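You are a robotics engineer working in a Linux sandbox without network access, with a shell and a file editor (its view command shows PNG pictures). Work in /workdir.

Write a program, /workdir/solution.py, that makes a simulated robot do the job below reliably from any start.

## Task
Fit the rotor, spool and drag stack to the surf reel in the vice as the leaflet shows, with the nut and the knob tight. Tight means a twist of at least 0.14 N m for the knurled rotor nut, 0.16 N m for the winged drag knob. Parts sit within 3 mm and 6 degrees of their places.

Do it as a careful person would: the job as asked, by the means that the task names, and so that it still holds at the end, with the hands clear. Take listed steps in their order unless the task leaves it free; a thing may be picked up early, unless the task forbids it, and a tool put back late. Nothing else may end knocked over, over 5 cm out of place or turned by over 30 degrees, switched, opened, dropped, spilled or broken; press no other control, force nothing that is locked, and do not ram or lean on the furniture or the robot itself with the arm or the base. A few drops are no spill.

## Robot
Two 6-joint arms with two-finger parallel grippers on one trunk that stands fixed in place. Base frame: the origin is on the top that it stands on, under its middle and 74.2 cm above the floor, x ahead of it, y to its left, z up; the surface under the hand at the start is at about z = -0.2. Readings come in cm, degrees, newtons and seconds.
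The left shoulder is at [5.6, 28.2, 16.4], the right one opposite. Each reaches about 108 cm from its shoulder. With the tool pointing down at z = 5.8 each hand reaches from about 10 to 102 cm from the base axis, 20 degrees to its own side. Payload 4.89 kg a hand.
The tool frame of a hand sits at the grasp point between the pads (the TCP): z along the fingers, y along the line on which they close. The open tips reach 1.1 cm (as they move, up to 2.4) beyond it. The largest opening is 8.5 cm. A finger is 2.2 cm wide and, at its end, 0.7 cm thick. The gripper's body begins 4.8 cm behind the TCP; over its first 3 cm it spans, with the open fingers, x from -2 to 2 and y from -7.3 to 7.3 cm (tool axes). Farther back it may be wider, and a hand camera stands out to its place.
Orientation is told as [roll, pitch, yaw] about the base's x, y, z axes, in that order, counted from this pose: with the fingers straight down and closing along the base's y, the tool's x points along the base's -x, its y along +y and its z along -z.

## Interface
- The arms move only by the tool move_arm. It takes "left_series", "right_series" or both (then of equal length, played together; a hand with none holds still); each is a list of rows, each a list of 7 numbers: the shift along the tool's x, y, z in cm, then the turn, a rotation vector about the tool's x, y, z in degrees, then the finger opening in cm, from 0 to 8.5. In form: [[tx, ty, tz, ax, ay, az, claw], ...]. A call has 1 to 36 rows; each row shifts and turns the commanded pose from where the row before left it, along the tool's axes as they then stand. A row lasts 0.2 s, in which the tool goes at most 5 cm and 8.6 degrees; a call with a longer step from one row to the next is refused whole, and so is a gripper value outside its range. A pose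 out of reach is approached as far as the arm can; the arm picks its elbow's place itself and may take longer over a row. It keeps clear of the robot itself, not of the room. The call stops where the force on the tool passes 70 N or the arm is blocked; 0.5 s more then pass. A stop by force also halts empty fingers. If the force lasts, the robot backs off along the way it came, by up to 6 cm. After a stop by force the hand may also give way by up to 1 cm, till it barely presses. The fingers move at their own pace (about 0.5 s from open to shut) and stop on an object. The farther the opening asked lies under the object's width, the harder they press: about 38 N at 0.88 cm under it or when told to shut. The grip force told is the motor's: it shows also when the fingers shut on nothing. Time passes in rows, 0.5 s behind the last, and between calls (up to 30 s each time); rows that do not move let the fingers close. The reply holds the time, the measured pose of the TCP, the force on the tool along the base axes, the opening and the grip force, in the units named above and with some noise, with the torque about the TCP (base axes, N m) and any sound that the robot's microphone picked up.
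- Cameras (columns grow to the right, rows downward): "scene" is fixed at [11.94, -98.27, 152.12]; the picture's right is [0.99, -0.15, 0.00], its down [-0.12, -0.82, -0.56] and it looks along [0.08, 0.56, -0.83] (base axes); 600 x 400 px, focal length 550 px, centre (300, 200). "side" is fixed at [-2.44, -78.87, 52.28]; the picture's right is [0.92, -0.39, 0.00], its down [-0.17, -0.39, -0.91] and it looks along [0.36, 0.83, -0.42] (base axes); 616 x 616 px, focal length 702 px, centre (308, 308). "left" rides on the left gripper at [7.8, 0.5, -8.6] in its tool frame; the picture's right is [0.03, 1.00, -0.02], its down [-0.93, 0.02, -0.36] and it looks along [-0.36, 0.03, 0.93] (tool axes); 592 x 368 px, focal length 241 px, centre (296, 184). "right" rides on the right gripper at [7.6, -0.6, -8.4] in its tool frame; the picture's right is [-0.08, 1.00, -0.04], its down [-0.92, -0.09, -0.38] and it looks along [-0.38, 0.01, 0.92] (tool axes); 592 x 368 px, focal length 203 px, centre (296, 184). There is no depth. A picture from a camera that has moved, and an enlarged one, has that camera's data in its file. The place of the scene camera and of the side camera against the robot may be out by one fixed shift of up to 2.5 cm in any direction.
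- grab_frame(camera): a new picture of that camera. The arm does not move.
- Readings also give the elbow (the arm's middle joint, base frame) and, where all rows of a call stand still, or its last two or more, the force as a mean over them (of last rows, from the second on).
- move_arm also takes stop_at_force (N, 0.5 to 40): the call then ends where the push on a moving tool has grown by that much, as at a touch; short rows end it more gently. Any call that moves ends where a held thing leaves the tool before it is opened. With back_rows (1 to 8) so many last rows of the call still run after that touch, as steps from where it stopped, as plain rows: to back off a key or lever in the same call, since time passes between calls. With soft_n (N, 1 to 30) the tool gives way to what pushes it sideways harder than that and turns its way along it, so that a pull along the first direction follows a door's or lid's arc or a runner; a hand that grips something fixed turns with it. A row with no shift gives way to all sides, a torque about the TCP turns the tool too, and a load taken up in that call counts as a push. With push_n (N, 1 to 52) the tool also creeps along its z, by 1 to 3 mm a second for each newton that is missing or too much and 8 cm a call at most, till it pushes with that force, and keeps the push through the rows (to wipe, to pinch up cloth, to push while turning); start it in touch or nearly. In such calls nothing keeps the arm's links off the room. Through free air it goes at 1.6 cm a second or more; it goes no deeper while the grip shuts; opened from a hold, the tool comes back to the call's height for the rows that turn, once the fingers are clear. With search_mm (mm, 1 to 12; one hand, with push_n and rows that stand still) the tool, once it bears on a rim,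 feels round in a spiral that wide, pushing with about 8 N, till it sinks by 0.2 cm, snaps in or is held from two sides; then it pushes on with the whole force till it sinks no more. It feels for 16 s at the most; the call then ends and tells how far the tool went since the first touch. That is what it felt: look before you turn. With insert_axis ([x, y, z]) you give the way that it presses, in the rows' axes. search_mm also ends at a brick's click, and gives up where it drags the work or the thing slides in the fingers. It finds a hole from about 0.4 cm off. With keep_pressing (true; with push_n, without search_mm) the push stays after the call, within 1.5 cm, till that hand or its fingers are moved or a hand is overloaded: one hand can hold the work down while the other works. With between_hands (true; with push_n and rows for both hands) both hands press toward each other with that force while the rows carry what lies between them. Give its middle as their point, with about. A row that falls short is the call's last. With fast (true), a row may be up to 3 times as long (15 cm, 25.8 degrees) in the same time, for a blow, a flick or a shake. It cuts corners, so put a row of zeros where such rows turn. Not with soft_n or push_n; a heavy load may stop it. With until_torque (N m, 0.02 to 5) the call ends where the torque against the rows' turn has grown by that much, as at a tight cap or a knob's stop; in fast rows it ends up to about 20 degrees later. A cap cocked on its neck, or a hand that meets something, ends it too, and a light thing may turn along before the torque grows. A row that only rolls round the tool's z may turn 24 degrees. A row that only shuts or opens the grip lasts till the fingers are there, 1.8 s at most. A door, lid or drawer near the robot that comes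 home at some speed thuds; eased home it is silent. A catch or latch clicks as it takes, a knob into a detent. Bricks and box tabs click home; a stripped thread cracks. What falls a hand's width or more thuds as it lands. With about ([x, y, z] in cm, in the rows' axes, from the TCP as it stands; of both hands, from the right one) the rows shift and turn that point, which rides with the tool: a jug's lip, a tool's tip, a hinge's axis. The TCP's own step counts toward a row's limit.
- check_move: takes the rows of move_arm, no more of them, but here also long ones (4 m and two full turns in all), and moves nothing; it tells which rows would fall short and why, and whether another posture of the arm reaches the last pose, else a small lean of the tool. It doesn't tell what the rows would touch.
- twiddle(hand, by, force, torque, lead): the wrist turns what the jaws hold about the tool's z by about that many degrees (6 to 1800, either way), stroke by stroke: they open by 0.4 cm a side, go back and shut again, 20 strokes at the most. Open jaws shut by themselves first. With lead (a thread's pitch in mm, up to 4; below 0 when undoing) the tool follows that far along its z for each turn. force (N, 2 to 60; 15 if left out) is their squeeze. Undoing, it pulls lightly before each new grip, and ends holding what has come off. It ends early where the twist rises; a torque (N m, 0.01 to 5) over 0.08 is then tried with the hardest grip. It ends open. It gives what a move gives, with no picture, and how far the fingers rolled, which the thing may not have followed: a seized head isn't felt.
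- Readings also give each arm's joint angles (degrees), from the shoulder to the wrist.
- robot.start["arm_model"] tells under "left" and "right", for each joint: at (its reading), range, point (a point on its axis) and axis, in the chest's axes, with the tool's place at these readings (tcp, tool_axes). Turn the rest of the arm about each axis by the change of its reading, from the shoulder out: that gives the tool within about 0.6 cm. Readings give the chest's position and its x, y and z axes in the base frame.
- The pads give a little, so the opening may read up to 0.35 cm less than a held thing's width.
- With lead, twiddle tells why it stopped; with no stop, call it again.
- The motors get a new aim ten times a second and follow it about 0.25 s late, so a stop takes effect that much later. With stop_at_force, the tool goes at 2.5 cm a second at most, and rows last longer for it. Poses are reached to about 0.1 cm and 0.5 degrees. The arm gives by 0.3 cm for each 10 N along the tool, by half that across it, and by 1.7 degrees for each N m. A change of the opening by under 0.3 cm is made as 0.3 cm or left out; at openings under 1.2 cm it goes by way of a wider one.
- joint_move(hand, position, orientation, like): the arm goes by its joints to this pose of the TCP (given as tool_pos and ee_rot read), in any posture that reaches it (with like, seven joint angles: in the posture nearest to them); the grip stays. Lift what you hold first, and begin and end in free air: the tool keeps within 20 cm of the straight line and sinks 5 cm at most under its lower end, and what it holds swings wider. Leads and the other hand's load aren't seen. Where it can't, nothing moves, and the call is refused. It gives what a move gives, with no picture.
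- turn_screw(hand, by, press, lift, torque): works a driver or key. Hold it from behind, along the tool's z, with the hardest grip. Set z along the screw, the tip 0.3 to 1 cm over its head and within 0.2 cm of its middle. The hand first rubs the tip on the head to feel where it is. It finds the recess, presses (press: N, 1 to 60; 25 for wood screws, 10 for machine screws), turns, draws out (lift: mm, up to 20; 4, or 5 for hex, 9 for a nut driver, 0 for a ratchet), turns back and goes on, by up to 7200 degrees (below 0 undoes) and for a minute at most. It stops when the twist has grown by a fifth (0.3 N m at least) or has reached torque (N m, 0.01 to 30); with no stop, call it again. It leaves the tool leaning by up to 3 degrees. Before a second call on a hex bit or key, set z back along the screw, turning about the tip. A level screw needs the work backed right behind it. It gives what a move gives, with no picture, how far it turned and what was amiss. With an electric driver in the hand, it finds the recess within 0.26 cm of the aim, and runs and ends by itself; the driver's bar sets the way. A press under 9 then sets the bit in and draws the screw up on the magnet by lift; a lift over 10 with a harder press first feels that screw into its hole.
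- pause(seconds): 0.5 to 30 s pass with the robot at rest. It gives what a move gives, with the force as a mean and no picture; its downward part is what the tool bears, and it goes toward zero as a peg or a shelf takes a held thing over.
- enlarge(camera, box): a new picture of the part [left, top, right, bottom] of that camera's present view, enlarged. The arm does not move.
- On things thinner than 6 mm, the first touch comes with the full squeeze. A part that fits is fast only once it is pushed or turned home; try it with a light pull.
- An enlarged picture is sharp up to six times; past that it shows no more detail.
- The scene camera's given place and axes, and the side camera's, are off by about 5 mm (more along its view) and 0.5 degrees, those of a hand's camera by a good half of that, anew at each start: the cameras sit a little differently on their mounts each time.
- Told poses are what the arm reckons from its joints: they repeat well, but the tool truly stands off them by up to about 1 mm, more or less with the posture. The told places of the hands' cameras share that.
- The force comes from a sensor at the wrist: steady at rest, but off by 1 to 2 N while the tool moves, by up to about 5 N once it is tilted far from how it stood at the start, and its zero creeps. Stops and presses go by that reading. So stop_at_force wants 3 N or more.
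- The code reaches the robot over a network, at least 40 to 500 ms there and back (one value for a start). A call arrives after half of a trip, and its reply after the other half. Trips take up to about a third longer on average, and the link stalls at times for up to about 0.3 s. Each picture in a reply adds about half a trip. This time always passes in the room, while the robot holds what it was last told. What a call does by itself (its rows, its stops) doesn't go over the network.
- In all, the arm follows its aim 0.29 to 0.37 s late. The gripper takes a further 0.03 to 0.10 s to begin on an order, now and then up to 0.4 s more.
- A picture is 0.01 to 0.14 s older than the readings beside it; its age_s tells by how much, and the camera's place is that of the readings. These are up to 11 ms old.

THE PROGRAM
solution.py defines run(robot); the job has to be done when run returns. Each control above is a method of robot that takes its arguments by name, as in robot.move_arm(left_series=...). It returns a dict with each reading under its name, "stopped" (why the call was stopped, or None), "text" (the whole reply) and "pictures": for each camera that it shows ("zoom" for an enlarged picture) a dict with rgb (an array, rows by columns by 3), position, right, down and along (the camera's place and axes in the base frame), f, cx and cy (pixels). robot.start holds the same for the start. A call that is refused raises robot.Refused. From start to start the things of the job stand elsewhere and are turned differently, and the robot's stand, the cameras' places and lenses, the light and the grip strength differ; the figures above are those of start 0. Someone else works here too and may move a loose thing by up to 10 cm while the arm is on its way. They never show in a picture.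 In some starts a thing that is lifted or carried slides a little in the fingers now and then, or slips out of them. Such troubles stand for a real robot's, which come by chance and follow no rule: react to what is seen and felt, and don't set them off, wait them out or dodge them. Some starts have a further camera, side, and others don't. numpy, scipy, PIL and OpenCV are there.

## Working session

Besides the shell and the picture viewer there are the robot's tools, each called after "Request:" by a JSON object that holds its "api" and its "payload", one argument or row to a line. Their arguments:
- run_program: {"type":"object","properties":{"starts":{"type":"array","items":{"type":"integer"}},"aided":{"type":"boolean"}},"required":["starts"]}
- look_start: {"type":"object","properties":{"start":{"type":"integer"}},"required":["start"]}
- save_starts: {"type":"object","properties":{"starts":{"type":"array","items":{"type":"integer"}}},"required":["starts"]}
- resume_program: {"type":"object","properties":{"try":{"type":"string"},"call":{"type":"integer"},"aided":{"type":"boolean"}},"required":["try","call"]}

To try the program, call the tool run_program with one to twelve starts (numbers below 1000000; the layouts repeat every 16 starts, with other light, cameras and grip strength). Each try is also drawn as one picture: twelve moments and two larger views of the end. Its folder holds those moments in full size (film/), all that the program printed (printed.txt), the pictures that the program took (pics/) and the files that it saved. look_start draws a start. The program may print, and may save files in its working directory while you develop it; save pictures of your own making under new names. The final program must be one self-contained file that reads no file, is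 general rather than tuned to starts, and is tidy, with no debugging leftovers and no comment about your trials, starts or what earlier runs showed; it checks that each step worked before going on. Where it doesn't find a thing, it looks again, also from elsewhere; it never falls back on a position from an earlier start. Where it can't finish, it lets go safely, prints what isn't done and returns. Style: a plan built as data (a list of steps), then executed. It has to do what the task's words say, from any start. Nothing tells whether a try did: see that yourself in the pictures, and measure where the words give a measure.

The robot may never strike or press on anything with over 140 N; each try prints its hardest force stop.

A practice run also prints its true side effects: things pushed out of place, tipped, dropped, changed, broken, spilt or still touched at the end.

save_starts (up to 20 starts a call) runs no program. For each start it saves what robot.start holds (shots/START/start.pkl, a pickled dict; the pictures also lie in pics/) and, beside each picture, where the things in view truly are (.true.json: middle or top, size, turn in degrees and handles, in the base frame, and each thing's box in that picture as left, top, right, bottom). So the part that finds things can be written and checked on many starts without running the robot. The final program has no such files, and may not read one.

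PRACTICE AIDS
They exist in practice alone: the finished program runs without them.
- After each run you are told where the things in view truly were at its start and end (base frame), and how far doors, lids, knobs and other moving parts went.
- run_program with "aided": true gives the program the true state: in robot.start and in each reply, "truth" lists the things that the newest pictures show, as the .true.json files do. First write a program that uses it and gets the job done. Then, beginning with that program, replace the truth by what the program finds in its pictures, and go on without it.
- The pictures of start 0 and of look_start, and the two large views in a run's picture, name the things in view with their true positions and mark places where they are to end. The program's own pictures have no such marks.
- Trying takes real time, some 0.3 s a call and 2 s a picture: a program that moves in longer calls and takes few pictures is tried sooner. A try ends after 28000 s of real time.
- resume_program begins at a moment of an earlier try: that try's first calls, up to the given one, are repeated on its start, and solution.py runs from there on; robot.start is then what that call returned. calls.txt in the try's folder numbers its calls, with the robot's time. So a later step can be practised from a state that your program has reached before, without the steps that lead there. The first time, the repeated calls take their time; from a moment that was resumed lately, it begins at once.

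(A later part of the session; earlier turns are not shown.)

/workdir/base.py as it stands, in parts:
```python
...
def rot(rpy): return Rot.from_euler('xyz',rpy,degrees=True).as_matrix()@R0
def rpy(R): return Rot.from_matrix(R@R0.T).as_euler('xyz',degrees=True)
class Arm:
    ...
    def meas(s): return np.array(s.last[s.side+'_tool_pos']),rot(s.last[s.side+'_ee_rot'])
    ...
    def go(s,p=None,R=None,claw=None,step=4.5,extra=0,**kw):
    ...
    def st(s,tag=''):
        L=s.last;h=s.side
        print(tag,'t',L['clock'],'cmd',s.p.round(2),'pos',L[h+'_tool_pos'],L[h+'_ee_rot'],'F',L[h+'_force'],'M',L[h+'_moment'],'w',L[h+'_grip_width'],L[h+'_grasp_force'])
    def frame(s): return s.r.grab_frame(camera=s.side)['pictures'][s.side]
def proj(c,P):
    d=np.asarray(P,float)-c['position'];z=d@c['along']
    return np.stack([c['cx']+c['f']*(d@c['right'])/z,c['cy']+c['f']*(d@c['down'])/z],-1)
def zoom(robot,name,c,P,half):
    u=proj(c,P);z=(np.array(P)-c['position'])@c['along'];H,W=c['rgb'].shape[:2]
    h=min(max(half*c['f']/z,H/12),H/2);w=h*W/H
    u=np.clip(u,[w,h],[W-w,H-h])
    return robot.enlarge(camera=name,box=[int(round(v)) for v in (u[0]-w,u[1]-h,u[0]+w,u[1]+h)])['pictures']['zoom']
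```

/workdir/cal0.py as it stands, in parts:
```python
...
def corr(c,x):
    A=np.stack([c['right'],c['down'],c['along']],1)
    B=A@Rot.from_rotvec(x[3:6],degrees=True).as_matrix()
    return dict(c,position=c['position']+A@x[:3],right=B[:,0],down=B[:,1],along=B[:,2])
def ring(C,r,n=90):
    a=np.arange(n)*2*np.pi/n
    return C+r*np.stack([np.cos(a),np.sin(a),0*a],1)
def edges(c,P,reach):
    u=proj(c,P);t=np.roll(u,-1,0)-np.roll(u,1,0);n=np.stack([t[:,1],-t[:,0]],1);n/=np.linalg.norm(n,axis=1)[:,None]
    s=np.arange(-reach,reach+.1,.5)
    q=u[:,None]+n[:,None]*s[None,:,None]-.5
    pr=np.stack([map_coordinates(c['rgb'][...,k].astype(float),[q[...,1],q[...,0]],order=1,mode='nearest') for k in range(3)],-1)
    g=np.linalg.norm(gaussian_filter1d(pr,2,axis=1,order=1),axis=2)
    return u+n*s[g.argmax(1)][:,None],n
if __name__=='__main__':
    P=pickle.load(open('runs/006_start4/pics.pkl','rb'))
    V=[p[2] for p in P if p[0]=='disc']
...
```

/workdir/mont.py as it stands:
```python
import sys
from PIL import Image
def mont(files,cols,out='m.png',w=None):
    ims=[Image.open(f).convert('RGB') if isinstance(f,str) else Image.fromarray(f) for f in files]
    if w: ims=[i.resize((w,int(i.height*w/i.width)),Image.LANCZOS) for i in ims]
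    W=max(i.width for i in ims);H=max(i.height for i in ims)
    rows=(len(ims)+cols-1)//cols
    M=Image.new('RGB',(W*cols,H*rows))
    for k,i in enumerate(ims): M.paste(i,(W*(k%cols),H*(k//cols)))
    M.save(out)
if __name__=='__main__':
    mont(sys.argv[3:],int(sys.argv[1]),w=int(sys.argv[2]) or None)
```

```bash
cd /workdir
cat > e3.py <<'E'
def run(robot):
    T={t['name']:t for t in robot.start['truth']}
    L=Arm(robot,'left');a=Arm(robot,'right')
    pics={}
    c=robot.start['pictures']['side']
    for n,t in T.items():
        if n in('leaflet','white parts board','carbon drag disc','steel drag disc'):continue
        pics[n]=(zoom(robot,'side',c,np.array(t['centre']),3),t)
    pics['reel']=(zoom(robot,'side',c,np.array([35,6,8]),15),None)
    a.go([36,-30,30])
    pics['hand0']=(zoom(robot,'side',c,np.array([36,-30,40]),16),a.meas())
    a.go([36,-30,30],rot([0,0,90]))
    pics['hand90']=(zoom(robot,'side',c,np.array([36,-30,35]),9),a.meas())
    a.go(claw=2.2,extra=3)
    pics['hand90c']=(zoom(robot,'side',c,np.array([36,-30,35]),9),a.meas())
    a.go([36,-30,30],rot([0,0,0]))
    pics['hand0c']=(zoom(robot,'side',c,np.array([36,-30,35]),9),a.meas())
    a.go([38,-20,4])
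    for w in (8.5,7,6,5,4,3,2,1,0):
        a.go([38,-20,3.2],claw=w,extra=3)
        a.go([38,-20,0.5],step=0.1,stop_at_force=4);a.go(extra=2);a.st('touch')
    pickle.dump(pics,open('pics.pkl','wb'))
E
cat base.py e3.py > solution.py
```

```text
(no output)
```

Request:
{"api": "run_program", "payload": {
  "starts": [2],
  "aided": true
}}

```text
start 2: the program ran to its end; ended at 70 s after 47 calls; force stops 0; side effects: dg board r is still touched; picture: runs/007_start2/film.png
truly, at the start (base frame, cm): pinion bearing middle [25.8, -5.8, 0.5], turned 103.0 degrees; roller clutch middle [24.9, 9.6, 0.1], turned 35.0 degrees; clutch hood middle [29.1, -25.6, 1.1], turned 103.0 degrees; surf reel rotor middle [40.7, -8.0, 3.1], turned -22.0 degrees; click wheel middle [21.7, 4.0, -0.3], turned 96.0 degrees; surf reel spool middle [7.9, -24.7, 1.5], turned -102.0 degrees; carbon drag disc middle [32.7, 16.5, 1.0], turned 96.0 degrees; steel drag disc middle [39.4, 23.4, 1.0], turned 93.0 degrees; carbon drag disc middle [32.4, 23.2, 1.0], turned -100.0 degrees; bronze drag disc middle [32.1, 29.9, 1.0], turned -94.0 degrees; carbon drag disc middle [39.7, 16.7, 1.0], turned 88.0 degrees; pressure plate middle [39.2, 30.1, 1.2], turned 109.0 degrees; knurled rotor nut middle [13.1, -7.1, 0.0], turned 125.0 degrees; winged drag knob middle [31.7, 44.0, 0.5], turned 141.0 degrees; leaflet middle [57.2, 9.9, 12.6], turned -90.0 degrees; white parts board middle [32.8, 23.2, 0.3], turned -88.0 degrees
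truly, at the end (base frame, cm): pinion bearing middle [25.8, -5.8, 0.5], turned 103.0 degrees; clutch hood middle [29.1, -25.6, 1.1], turned 103.0 degrees; surf reel rotor middle [40.7, -8.0, 3.0], turned -22.0 degrees; click wheel middle [21.7, 4.0, -0.3], turned 96.0 degrees; surf reel spool middle [7.9, -24.7, 1.5], turned -102.0 degrees; carbon drag disc middle [32.7, 16.5, 1.0], turned 96.0 degrees; steel drag disc middle [39.4, 23.4, 1.0], turned 93.0 degrees; carbon drag disc middle [32.4, 23.2, 1.0], turned -100.0 degrees; bronze drag disc middle [32.1, 29.9, 1.0], turned -94.0 degrees; carbon drag disc middle [39.7, 16.7, 1.0], turned 88.0 degrees; pressure plate middle [39.2, 30.1, 1.2], turned 109.0 degrees; knurled rotor nut middle [13.1, -7.1, 0.0], turned 125.0 degrees; winged drag knob middle [31.7, 44.0, 0.5], turned 141.0 degrees; white parts board middle [32.5, -16.5, 0.1], turned -96.0 degrees; red scrap tray middle [29.4, -39.1, 0.4], turned -31.0 degrees; leaflet middle [57.2, 9.9, 12.6], turned -90.0 degrees
24] [0.0, -0.1, 0.2] F [-0.1, 0.2, 0.5] M [-0.02, -0.04, 0.0] w 8.53 0.3
STOP stopped in row 17 (right hand): the force on the tool changed by as much as was asked; the commanded pose now lies on the row's line, as far along as the tool got
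touch t 29.7 cmd [ 38.02 -19.99   1.77] pos [38.02, -19.99, 1.77] [0.0, -0.1, 0.2] F [-0.2, 0.2, 0.5] M [-0.02, -0.04, -0.01] w 7.07 0.1
STOP stopped in row 15 (right hand): the force on the tool changed by as much as was asked; the commanded pose now lies on the row's line, as far along as the tool got
touch t 36.2 cmd [ 37.95 -20.05   2.04] pos [37.95, -20.05, 2.04] [0.0, -0.1, 0.2] F [-0.2, -0.5, 0.0] M [0.07, -0.06, -0.01] w 6.08 0.2
STOP stopped in row 13 (right hand): the force on the tool changed by as much as was asked; the commanded pose now lies on the row's line, as far along as the tool got
touch t 42.3 cmd [ 38.01 -19.97   2.24] pos [38.0, -19.97, 2.24] [0.0, -0.1, 0.2] F [0.0, -0.2, 0.5] M [0.02, -0.01, 0.0] w 5.08 0.0
STOP stopped in row 11 (right hand): the force on the tool changed by as much as was asked; the commanded pose now lies on the row's line, as far along as the tool got
touch t 48.0 cmd [ 38.06 -20.     2.39] pos [38.06, -19.99, 2.39] [0.0, -0.1, 0.2] F [-0.5, -0.1, -0.4] M [0.01, -0.07, 0.0] w 3.97 0.0
STOP stopped in row 10 (right hand): the force on the tool changed by as much as was asked; the commanded pose now lies on the row's line, as far along as the tool got
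touch t 53.6 cmd [ 38.01 -20.01   2.49] pos [38.01, -20.01, 2.49] [0.0, -0.1, 0.2] F [-0.6, 0.5, -0.1] M [-0.08, -0.1, 0.0] w 2.97 0.1
STOP stopped in row 10 (right hand): the force on the tool changed by as much as was asked; the commanded pose now lies on the row's line, as far along as the tool got
touch t 59.1 cmd [ 37.98 -20.02   2.57] pos [37.98, -20.02, 2.57] [0.0, -0.1, 0.2] F [-0.2, 0.2, 0.0] M [-0.04, -0.03, 0.01] w 1.97 0.0
STOP stopped in row 9 (right hand): the force on the tool changed by as much as was asked; the commanded pose now lies on the row's line, as far along as the tool got
touch t 64.6 cmd [ 37.95 -20.02   2.57] pos [37.95, -20.02, 2.57] [0.0, -0.1, 0.2] F [-0.3, -0.2, -0.1] M [0.02, -0.05, 0.0] w 0.92 0.0
STOP stopped in row 10 (right hand): the force on the tool changed by as much as was asked; the commanded pose now lies on the row's line, as far along as the tool got
touch t 70.1 cmd [ 38.05 -19.98   2.53] pos [38.05, -19.98, 2.53] [0.0, -0.1, 0.2] F [-0.8, 0.1, -0.3] M [0.0, -0.12, 0.0] w 0.0 27.1
```

```bash
cd /workdir
cat > prof.py <<'E'
import pickle,cv2,numpy as np
from base import *
from mont import mont
def section(c,C,w,z0,z1,s,grid=0.5,e=None):
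    C=np.array(C,float);d=C-c['position']
    if e is None: e=np.array([d[1],-d[0],0]);e/=np.linalg.norm(e)
    Z,X=np.meshgrid(np.arange(z1,z0,-1/s),np.arange(-w,w,1/s),indexing='ij')
    u=proj(c,C+X[...,None]*e+Z[...,None]*np.array([0,0,1.])).astype(np.float32)
    o=cv2.remap(c['rgb'],u[...,0]-.5,u[...,1]-.5,cv2.INTER_CUBIC)
    o=((o/255.)**.75*255).astype(np.uint8)
    for x in np.arange(-np.floor(w/grid),w/grid)*grid:
        for z in np.arange(np.ceil(z0/grid),z1/grid)*grid:
            cv2.circle(o,(int(round((x+w)*s)),int(round((z1-z)*s))),1,(255,255,0) if abs(x)<1e-6 or abs(z)<1e-6 else (255,0,255) if abs(x/grid)%2<.1 and abs(z/grid)%2<.1 else (0,200,255),-1)
    return o
if __name__=='__main__':
    P=pickle.load(open('runs/007_start2/pics.pkl','rb'))
    ims=[]
    for n in ['pinion bearing','roller clutch','clutch hood','knurled rotor nut','click wheel','winged drag knob','surf reel spool','surf reel rotor']:
        c,t=P[n];w=5 if 'surf' in n else 2.5
        ims.append(section(c,t['centre'][:2]+[t['foot_top_z'][0]],w,-w*.5,w*1.4,190/w))
    for n in ('hand0','hand0c','hand90','hand90c'):
        c,(p,R)=P[n];w=19 if n=='hand0' else 12
        ims.append(section(c,p,w,-4,w*1.9-4,190/w,1))
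    mont(ims,4)
E
python3 prof.py
```

```text
(no output)
```

View /workdir/m.png

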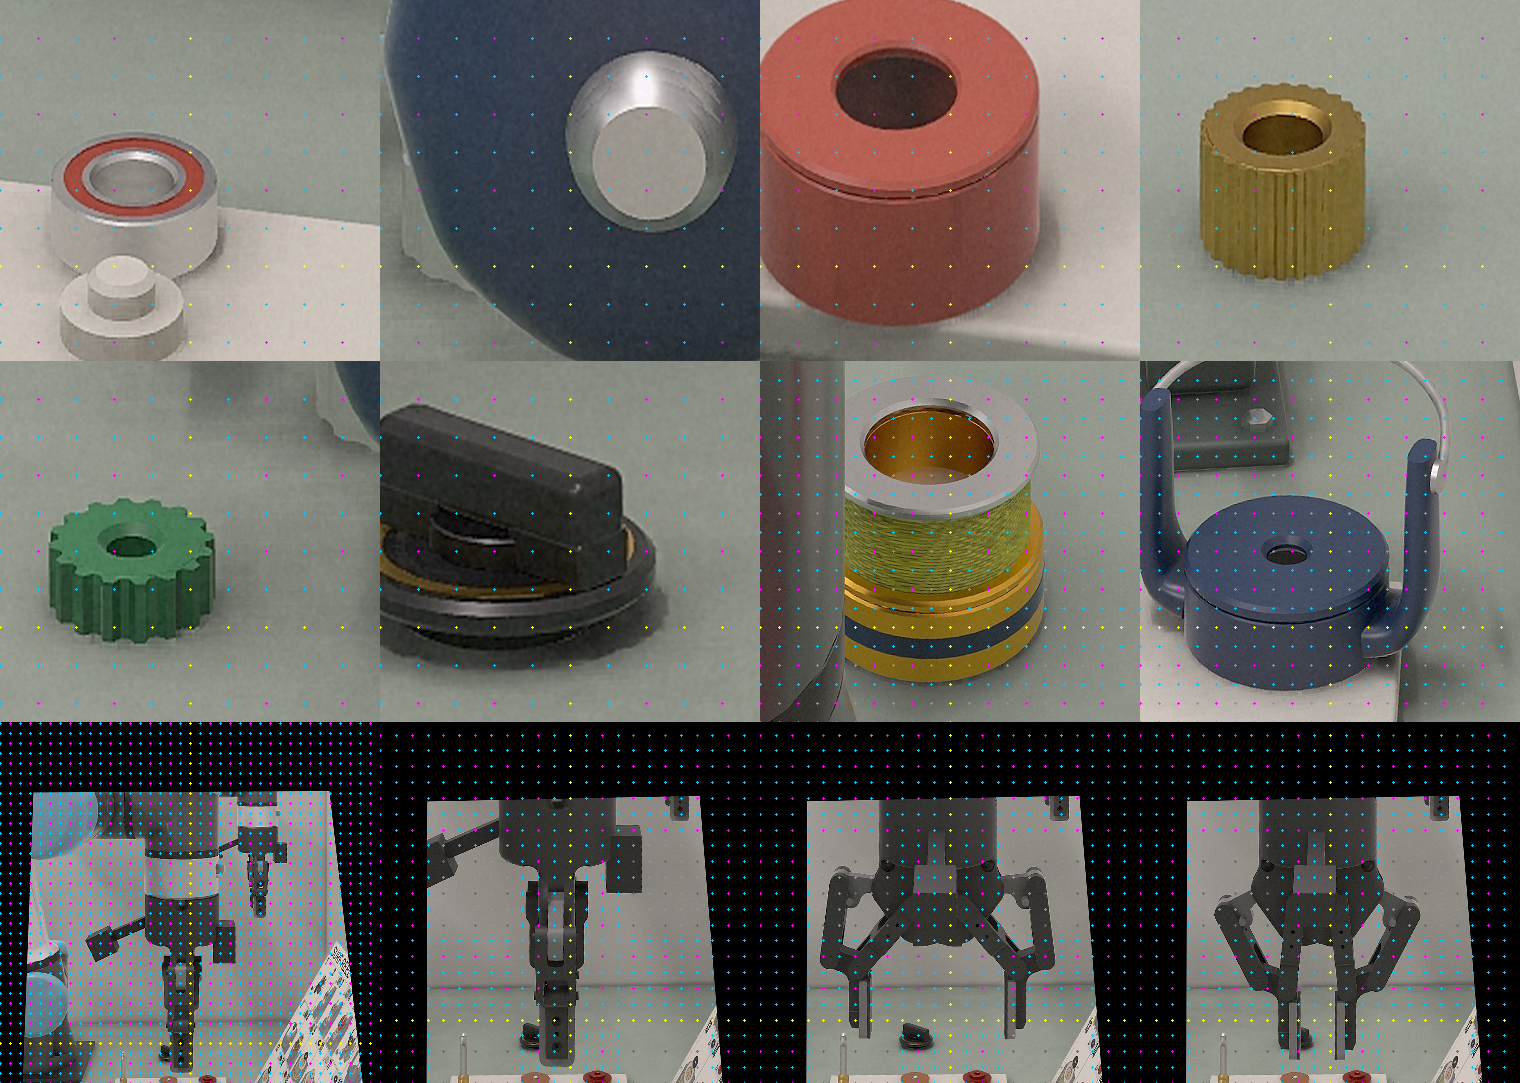

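```bash
cd /workdir
cat > meas1.py <<'E'
from cal0 import *
from prof import section
from mont import mont
X=np.array([.263,.027,-.238,-.242,-.098,-.317])
P=pickle.load(open('runs/006_start4/pics.pkl','rb'))
def tri(obs):
    def f(x): return np.concatenate([proj(c,x)-u for c,u in obs])
    r=least_squares(f,[30,0,5]);return r.x.round(3),r.fun.round(1)
V=[corr(p[2],X) for p in P];W=[corr(p[1],X) for p in P]
def back(c,u,z):
    d=c['along']+c['right']*(u[0]-c['cx'])/c['f']+c['down']*(u[1]-c['cy'])/c['f'];return c['position']+d*(z-c['position'][2])/d[2]
if __name__=='__main__':
  tip,res=tri([(V[10],(817-592,179)),(V[12],(1488-1184,102)),(V[15],(275,586-368)),(V[18],(961-592,966-736))]);print(tip,res)
  for r0 in (1.9,1.15):
    x=np.r_[tip[:2],7,r0]
    for reach in (12,8,5,5):
        E=[(c,*edges(c,ring(x[:3],x[3]),reach)) for c in V[10:16]]
        f=lambda x:np.concatenate([((proj(c,ring(x[:3],x[3]))-e)*n).sum(1)[e[:,1]>5] for c,e,n in E])
        x=least_squares(f,x,loss='cauchy').x
    print(x.round(3),np.median(abs(f(x))))
  C=[tip[0],tip[1],tip[2]]
  ims=[section(V[18],C,1.5,-3.5,.5,120),section(V[19],C,1.5,-7.5,-3.5,120),section(W[16],[tip[0],tip[1],-.3],18,-2,22,20,1)]
  ims=[np.concatenate(ims,1)]
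  mont(ims,1)
  for n,u,z in (('plate',(1378-1184,125),.3),('plate',(1616-1184,135),.3),('plate',(1600-1184,300),.3)): print(n,back(V[12],u,z))
  print(tri([(V[15],(80,508-368)),(W[15],(825-592,526-368))]))
E
python3 meas1.py
```

```text
[29.679 -5.233 16.276] [-0.4  0.8 -0.5 -0.3 -1.1  2.4 -2.3 -1.1]
[29.569 -5.138  6.744  1.818] 2.3207859172138154
[29.717 -5.219  8.73   1.222] 0.3904262059259402
plate [36.73920991 -9.87287397  0.3       ]
plate [36.71377978 -1.10985091  0.3       ]
plate [43.88662407 -1.15848695  0.3       ]
(array([-392.306,  273.937, -980.32 ]), array([-0.4,  0.1,  1.6, -0.2]))
```

View /workdir/m.png

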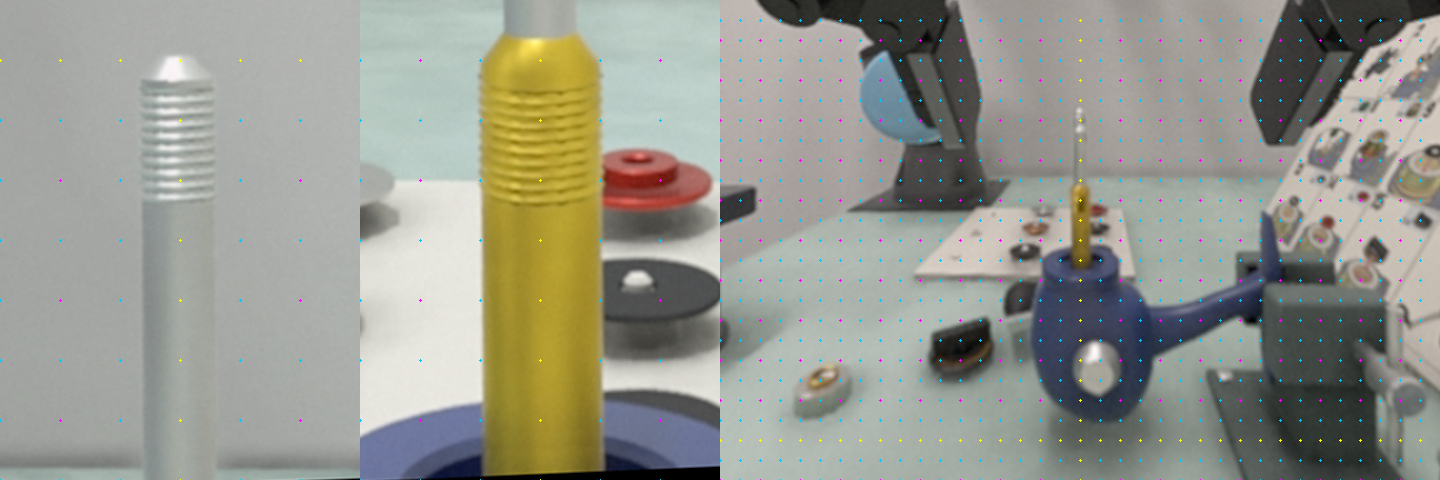

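```bash
cd /workdir
cat > e4.py <<'E'
def run(robot):
    T={t['name']:t for t in robot.start['truth']}
    L=Arm(robot,'left');a=Arm(robot,'right')
    pics=[]
    L.go([50,42,45])
    a.go([40,-18,32])
    for n,yaws,h,half in (('surf reel rotor',(0,45,90),11,6),('clutch hood',(-30,30,80),8,2.8),('surf reel spool',(-50,0,50),8,4.8),('pinion bearing',(0,50,100),6,1.8),('roller clutch',(-90,90),6,2.2),('winged drag knob',(-80,-30,20),9,3),('click wheel',(-90,-30),12,2),('knurled rotor nut',(-90,-45,0),9,2),('pressure plate',(-90,0),6,2.2)):
        P=np.array(T[n]['centre'])
        a.go([a.p[0],a.p[1],22]);a.go([P[0],P[1],22],rot([0,0,yaws[0]]))
        for y in yaws:
            a.go(P+[0,0,h],rot([0,0,y]))
            c=a.frame();pics.append((n,c,zoom(robot,a.side,c,P,half),a.meas(),T[n]))
    a.go([a.p[0],a.p[1],24])
    P=np.array([29.7,-5.2,12])
    for y in (0,90,180):
        a.go([29.7,-5.2,22],rot([0,0,y]));c=a.frame();pics.append(('reel',c,zoom(robot,a.side,c,P,4),a.meas(),None))
        pics.append(('reelw',c,zoom(robot,a.side,c,P+[3,0,-8],12),a.meas(),None))
    pickle.dump(pics,open('pics.pkl','wb'))
E
cat base.py e4.py > solution.py
```

```text
(no output)
```

Request:
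{"api": "run_program", "payload": {
  "starts": [4],
  "aided": true
}}

```text
start 4: the program ran to its end; ended at 104 s after 105 calls; force stops 0; side effects: none; picture: runs/008_start4/film.png
truly, at the start (base frame, cm): pinion bearing middle [25.7, -15.7, 0.9], turned 153.0 degrees; roller clutch middle [15.1, -2.7, 0.5], turned -168.0 degrees; clutch hood middle [47.2, -26.9, 0.6], turned 70.0 degrees; surf reel rotor middle [43.7, -15.7, 2.9], turned -74.0 degrees; click wheel middle [45.3, 0.2, 0.1], turned 178.0 degrees; surf reel spool middle [30.3, -33.8, 2.7], turned 97.0 degrees; carbon drag disc middle [24.0, 14.6, 1.4], turned 74.0 degrees; steel drag disc middle [24.4, 27.9, 1.4], turned 81.0 degrees; carbon drag disc middle [31.2, 21.1, 1.4], turned -91.0 degrees; bronze drag disc middle [24.2, 21.3, 1.4], turned -93.0 degrees; carbon drag disc middle [31.0, 14.3, 1.4], turned 85.0 degrees; pressure plate middle [31.4, 27.9, 1.6], turned -82.0 degrees; knurled rotor nut middle [44.8, 5.8, 0.4], turned -128.0 degrees; winged drag knob middle [21.9, 0.7, 0.9], turned 31.0 degrees; leaflet middle [59.6, 2.8, 13.0], turned -92.0 degrees; white parts board middle [24.5, 21.3, 0.7], turned -92.0 degrees
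truly, at the end (base frame, cm): pinion bearing middle [25.7, -15.7, 0.9], turned 153.0 degrees; roller clutch middle [15.1, -2.7, 0.5], turned -168.0 degrees; clutch hood middle [47.2, -26.9, 0.6], turned 70.0 degrees; surf reel rotor middle [43.7, -15.7, 2.9], turned -74.0 degrees; click wheel middle [45.3, 0.2, 0.1], turned 178.0 degrees; surf reel spool middle [30.3, -33.8, 2.7], turned 97.0 degrees; carbon drag disc middle [24.0, 14.6, 1.4], turned 74.0 degrees; steel drag disc middle [24.4, 27.9, 1.4], turned 81.0 degrees; carbon drag disc middle [31.2, 21.1, 1.4], turned -91.0 degrees; bronze drag disc middle [24.2, 21.3, 1.4], turned -93.0 degrees; carbon drag disc middle [31.0, 14.3, 1.4], turned 85.0 degrees; pressure plate middle [31.4, 27.9, 1.6], turned -82.0 degrees; knurled rotor nut middle [44.8, 5.8, 0.4], turned -128.0 degrees; winged drag knob middle [21.9, 0.7, 0.9], turned 31.0 degrees; white parts board middle [24.5, 21.3, 0.7], turned -92.0 degrees
STOP stopped in row 6 (left hand): the arm was blocked (forearm on something outside); the commanded pose is now the measured one
```

```bash
cd /workdir
cat > meas2.py <<'E'
from cal0 import *
from mont import mont
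from scipy.optimize import minimize
from scipy.ndimage import maximum_filter
X=np.array([.263,.027,-.238,-.242,-.098,-.317])
P=pickle.load(open('runs/008_start4/pics.pkl','rb'))
def grad(c):
    im=cv2.GaussianBlur(np.sqrt(c['rgb'].astype(np.float32)*255),(0,0),1.0)
    return cv2.Sobel(im,cv2.CV_32F,1,0)/8,cv2.Sobel(im,cv2.CV_32F,0,1)/8
a=np.arange(72)*2*np.pi/72;U=np.stack([np.cos(a),np.sin(a),0*a],1)
def score(c,G,C,A,r,h):
    Q=C+(r[:,None,None]*U+h[:,None,None]*np.array([0,0,1]))@A.T
    u=proj(c,Q).astype(np.float32);t=np.roll(u,-1,1)-np.roll(u,1,1);t/=np.linalg.norm(t,axis=2)[...,None]+1e-9
    gx,gy=[cv2.remap(g,u[...,0]-.5,u[...,1]-.5,cv2.INTER_LINEAR) for g in G]
    return np.sqrt(np.linalg.norm(gx*t[...,1:]-gy*t[...,:1],axis=2)).mean(1)
main={'surf reel rotor':(2.65,2.4),'clutch hood':(1.88,1.85),'surf reel spool':(2.85,4.35),'pinion bearing':(.91,.8),'roller clutch':(.7,1.6),'winged drag knob':(1.8,.9),'click wheel':(1.07,.8),'knurled rotor nut':(1.08,1.4),'pressure plate':(1.65,.15),'reel':(1.2,0)}
ims=[]
for n,(r0,h0) in main.items():
    S=[p for p in P if p[0]==n];V=[corr(p[2],X) for p in S];G=[grad(c) for c in V];t=S[0][4]
    C=np.array(t['centre'][:2]+[t['foot_top_z'][0]]) if t else np.array([29.7,-5.22,8.7]);A=np.eye(3)
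    if 'reel rotor' in n:
        ims+= [V[0]['rgb'],V[2]['rgb']];continue
    best=None
    for dx in np.arange(-.18,.19,.03):
      for dy in np.arange(-.18,.19,.03):
        r,h=[v.ravel() for v in np.meshgrid(r0+np.arange(-.1,.11,.025),h0+np.arange(-.2,.21,.04))]
        s=sum(score(c,g,C+[dx,dy,0],A,r,h) for c,g in zip(V,G));k=s.argmax()
        if best is None or s[k]>best[0]:best=(s[k],dx,dy,r[k],h[k])
    x=minimize(lambda x:-sum(score(c,g,C+[x[0],x[1],0],A,x[2:3],x[3:4]) for c,g in zip(V,G))[0],best[1:],method='Nelder-Mead').x
    C=C+[x[0],x[1],0]
    H=t['size'][2] if t else .3;Rm=t['size'][0]/2 if t else 2.2
    r,h=np.meshgrid(np.arange(.2,Rm+.1,.01),np.arange(-.3 if t else -1,H+.3,.015))
    s=np.concatenate([np.min([score(c,g,C,A,rr,hh) for c,g in zip(V,G)],0)[None] for rr,hh in zip(r,h)])
    pk=np.argwhere(s==maximum_filter(s,9));pk=sorted(pk,key=lambda k:-s[tuple(k)])[:8]
    print(n,x.round(2),' '.join(f"({r[tuple(k)]:.2f},{h[tuple(k)]:.2f}|{s[tuple(k)]:.1f})" for k in pk))
    if n in('winged drag knob','click wheel','knurled rotor nut','reel'): ims.append(V[1]['rgb'])
ims+=[p[2]['rgb'] for p in P if p[0]=='reelw']
mont(ims,3)
E
python3 meas2.py
```

```text
clutch hood [ 0.01 -0.03  1.9   1.83] (0.80,1.82|4.6) (1.90,1.83|3.8) (1.87,-0.04|2.2) (0.20,0.47|1.8) (0.30,0.68|1.8) (0.36,0.81|1.7) (0.41,0.90|1.7) (1.40,0.32|1.6)
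surf reel spool [-0.04  0.06  2.98  4.17] (0.30,2.36|6.3) (1.73,4.20|4.3) (1.78,4.10|4.1) (1.86,4.34|3.8) (0.49,2.58|3.8) (0.20,3.17|2.8) (2.98,4.17|2.8) (0.67,1.55|2.7)
pinion bearing [0.02 0.   0.93 0.81] (0.70,0.81|6.1) (0.93,0.81|6.1) (0.63,0.95|4.5) (0.54,0.03|4.0) (0.44,0.26|3.9) (0.59,0.83|3.8) (0.80,1.04|3.8) (0.83,0.57|3.6)
roller clutch [-0.19 -0.06  0.62  1.4 ] (0.55,1.29|4.8) (0.50,1.19|4.8) (0.62,1.40|4.3) (0.76,1.35|4.2) (0.67,1.50|4.0) (0.43,1.07|3.7) (0.69,0.87|3.7) (1.28,1.01|3.6)
winged drag knob [-0.06 -0.    1.81  1.08] (1.53,1.08|4.3) (1.81,1.08|4.1) (2.10,0.93|3.5) (1.98,1.07|2.7) (1.66,1.38|2.6) (2.08,0.23|2.4) (2.15,0.35|2.4) (1.70,0.80|2.4)
click wheel [-0.18 -0.18  0.97  0.6 ] (0.20,-0.30|0.0) (0.21,-0.30|0.0) (0.22,-0.30|0.0) (0.23,-0.30|0.0) (0.24,-0.30|0.0) (0.25,-0.30|0.0) (0.26,-0.30|0.0) (0.27,-0.30|0.0)
knurled rotor nut [-0.18 -0.18  0.98  1.2 ] (0.20,-0.30|0.0) (0.21,-0.30|0.0) (0.22,-0.30|0.0) (0.23,-0.30|0.0) (0.24,-0.30|0.0) (0.25,-0.30|0.0) (0.26,-0.30|0.0) (0.27,-0.30|0.0)
pressure plate [-0.22  0.02  1.66  0.36] (0.20,-0.30|0.0) (0.21,-0.30|0.0) (0.22,-0.30|0.0) (0.23,-0.30|0.0) (0.24,-0.30|0.0) (0.25,-0.30|0.0) (0.26,-0.30|0.0) (0.27,-0.30|0.0)
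reel [0.06 0.18 1.15 0.04] (1.98,0.10|2.8) (1.16,0.05|2.8) (0.49,-0.26|2.6) (2.12,-0.14|2.5) (0.94,0.34|2.2) (0.47,0.10|2.2) (0.48,0.58|2.1) (1.84,-0.76|2.1)
```

View /workdir/m.png

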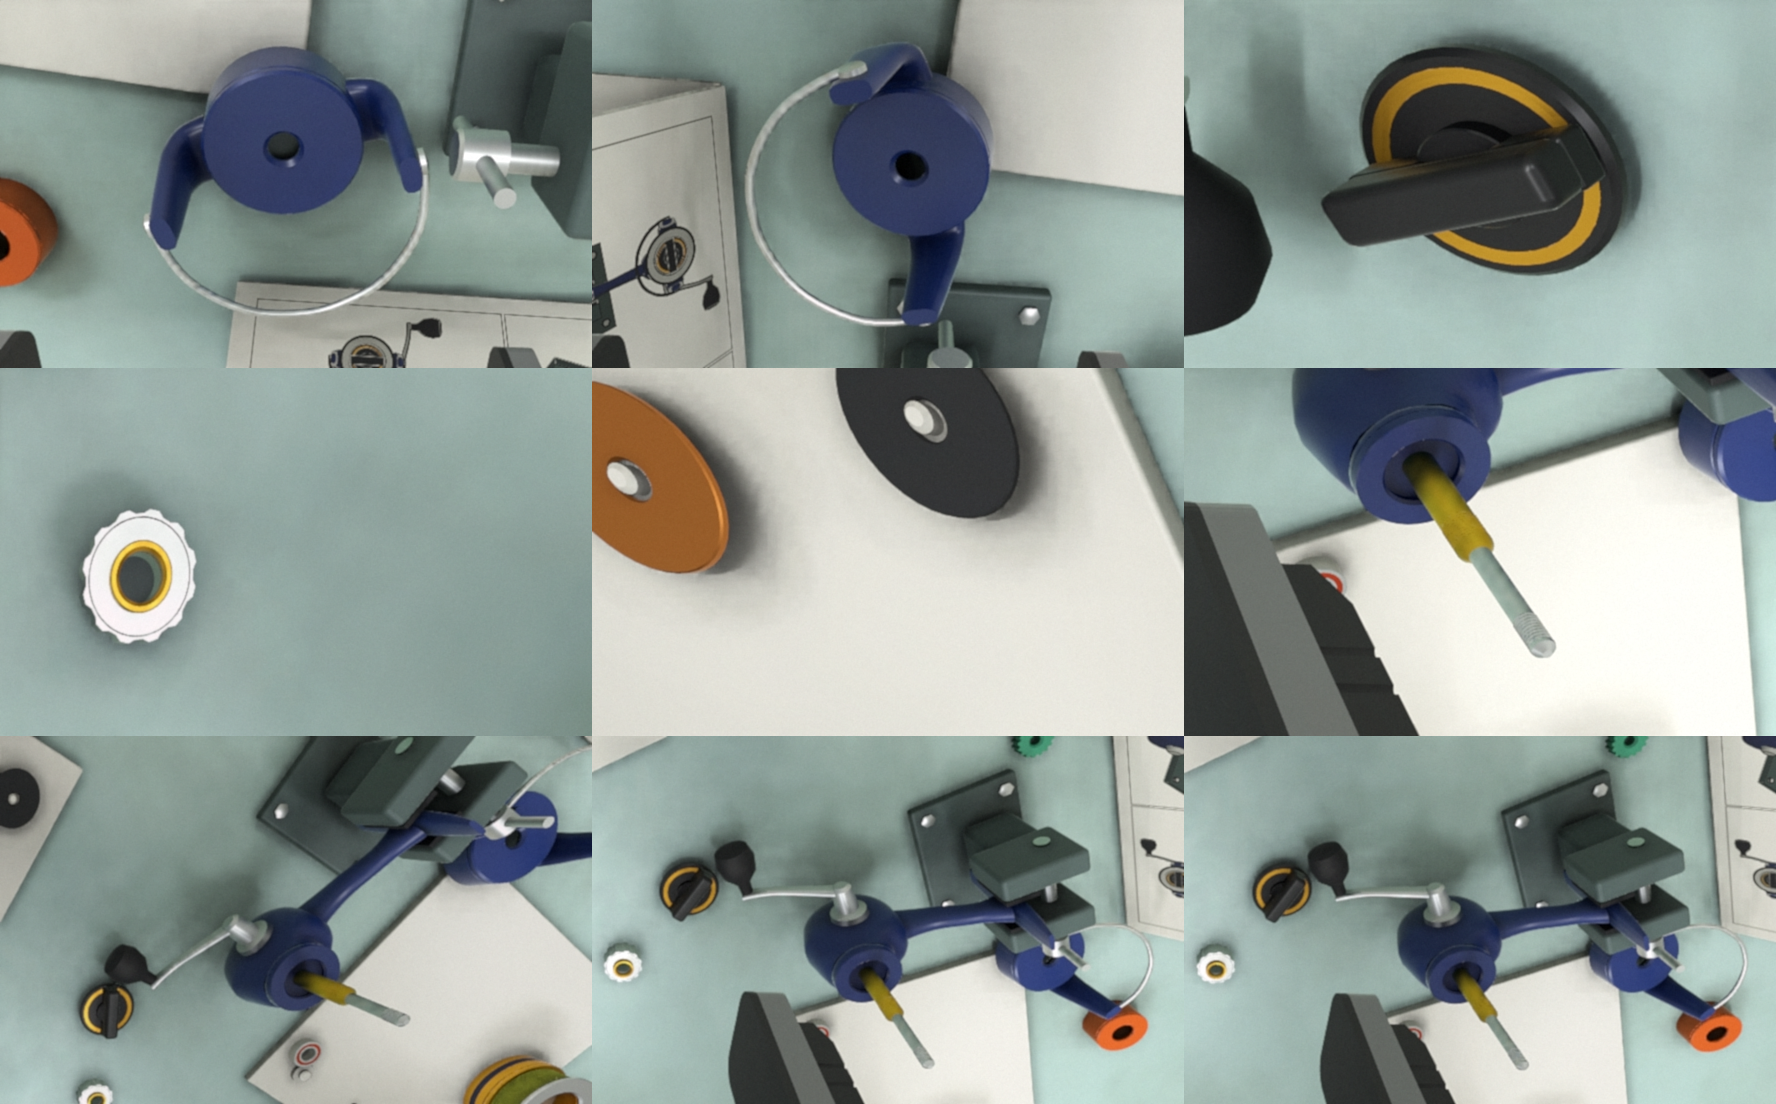

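```bash
cd /workdir && python3 -c "
import pickle
from base import *
P=pickle.load(open('runs/008_start4/pics.pkl','rb'))
for p in P[9:]: print(p[0],p[3][0],rpy(p[3][1]).round(1), p[4] and p[4]['centre'])
"; sed -n 40,66p runs/008_start4/calls.txt | tr '\n' ';'
```

```text
pinion bearing [ 25.68 -15.59   6.94] [-0.2  0.  -0.2] [25.7, -15.7, 0.9]
pinion bearing [ 25.68 -15.59   6.91] [-0.2 -0.1 49.8] [25.7, -15.7, 0.9]
pinion bearing [ 25.67 -15.59   6.89] [-0.2  0.  99.8] [25.7, -15.7, 0.9]
roller clutch [17.72 -5.76  6.56] [ 1.000e-01  1.000e-01 -1.331e+02] [15.1, -2.7, 0.5]
roller clutch [17.62 -5.72  6.52] [ 1.000e-01  2.000e-01 -1.331e+02] [15.1, -2.7, 0.5]
winged drag knob [10.32 -3.52  9.89] [-0.4  0.3 57.1] [21.9, 0.7, 0.9]
winged drag knob [10.32 -3.53  9.85] [ -0.4   0.2 107.2] [21.9, 0.7, 0.9]
winged drag knob [10.32 -3.52  9.9 ] [  0.    0.6 157.1] [21.9, 0.7, 0.9]
click wheel [ 4.84  1.77 21.93] [ -0.2   0.4 121.8] [45.3, 0.2, 0.1]
click wheel [ 4.83  1.77 21.9 ] [   0.3    0.5 -178.2] [45.3, 0.2, 0.1]
knurled rotor nut [ 8.21 -2.76 19.32] [  0.    0.5 121.9] [44.8, 5.8, 0.4]
knurled rotor nut [ 8.2  -2.77 19.3 ] [  0.    0.5 167. ] [44.8, 5.8, 0.4]
knurled rotor nut [ 8.19 -2.76 19.28] [   0.3    0.2 -148.2] [44.8, 5.8, 0.4]
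pressure plate [ 31.2  -14.45  17.66] [ -0.2   0.3 121.7] [31.4, 27.9, 1.6]
pressure plate [ 31.21 -14.26  17.64] [   0.6    0.3 -157.4] [31.4, 27.9, 1.6]
reel [19.96 17.07 31.7 ] [   0.7    0.3 -157.5] None
reelw [19.96 17.07 31.7 ] [   0.7    0.3 -157.5] None
reel [19.89 17.09 31.7 ] [   0.8    0.  -120.2] None
reelw [19.89 17.09 31.7 ] [   0.8    0.  -120.2] None
reel [19.81 17.14 31.68] [   0.8    0.  -120.3] None
reelw [19.81 17.14 31.68] [   0.8    0.  -120.3] None
40 41.9 s enlarge;41 44.1 s move_arm;42 44.2 s grab_frame;43 44.3 s enlarge;44 46.5 s move_arm;45 46.6 s grab_frame;46 46.7 s enlarge;47 48.3 s move_arm;48 52.5 s move_arm;49 54.1 s move_arm;50 54.2 s grab_frame;51 54.3 s enlarge;52 55.3 s move_arm;53 55.4 s grab_frame;54 55.5 s enlarge;55 57.2 s move_arm;56 62.3 s move_arm;57 63.7 s move_arm;58 63.8 s grab_frame;59 63.9 s enlarge;60 66.2 s move_arm;61 66.2 s grab_frame;62 66.4 s enlarge;63 68.6 s move_arm;64 68.7 s grab_frame;65 69.0 s enlarge;66 70.4 s move_arm;
```

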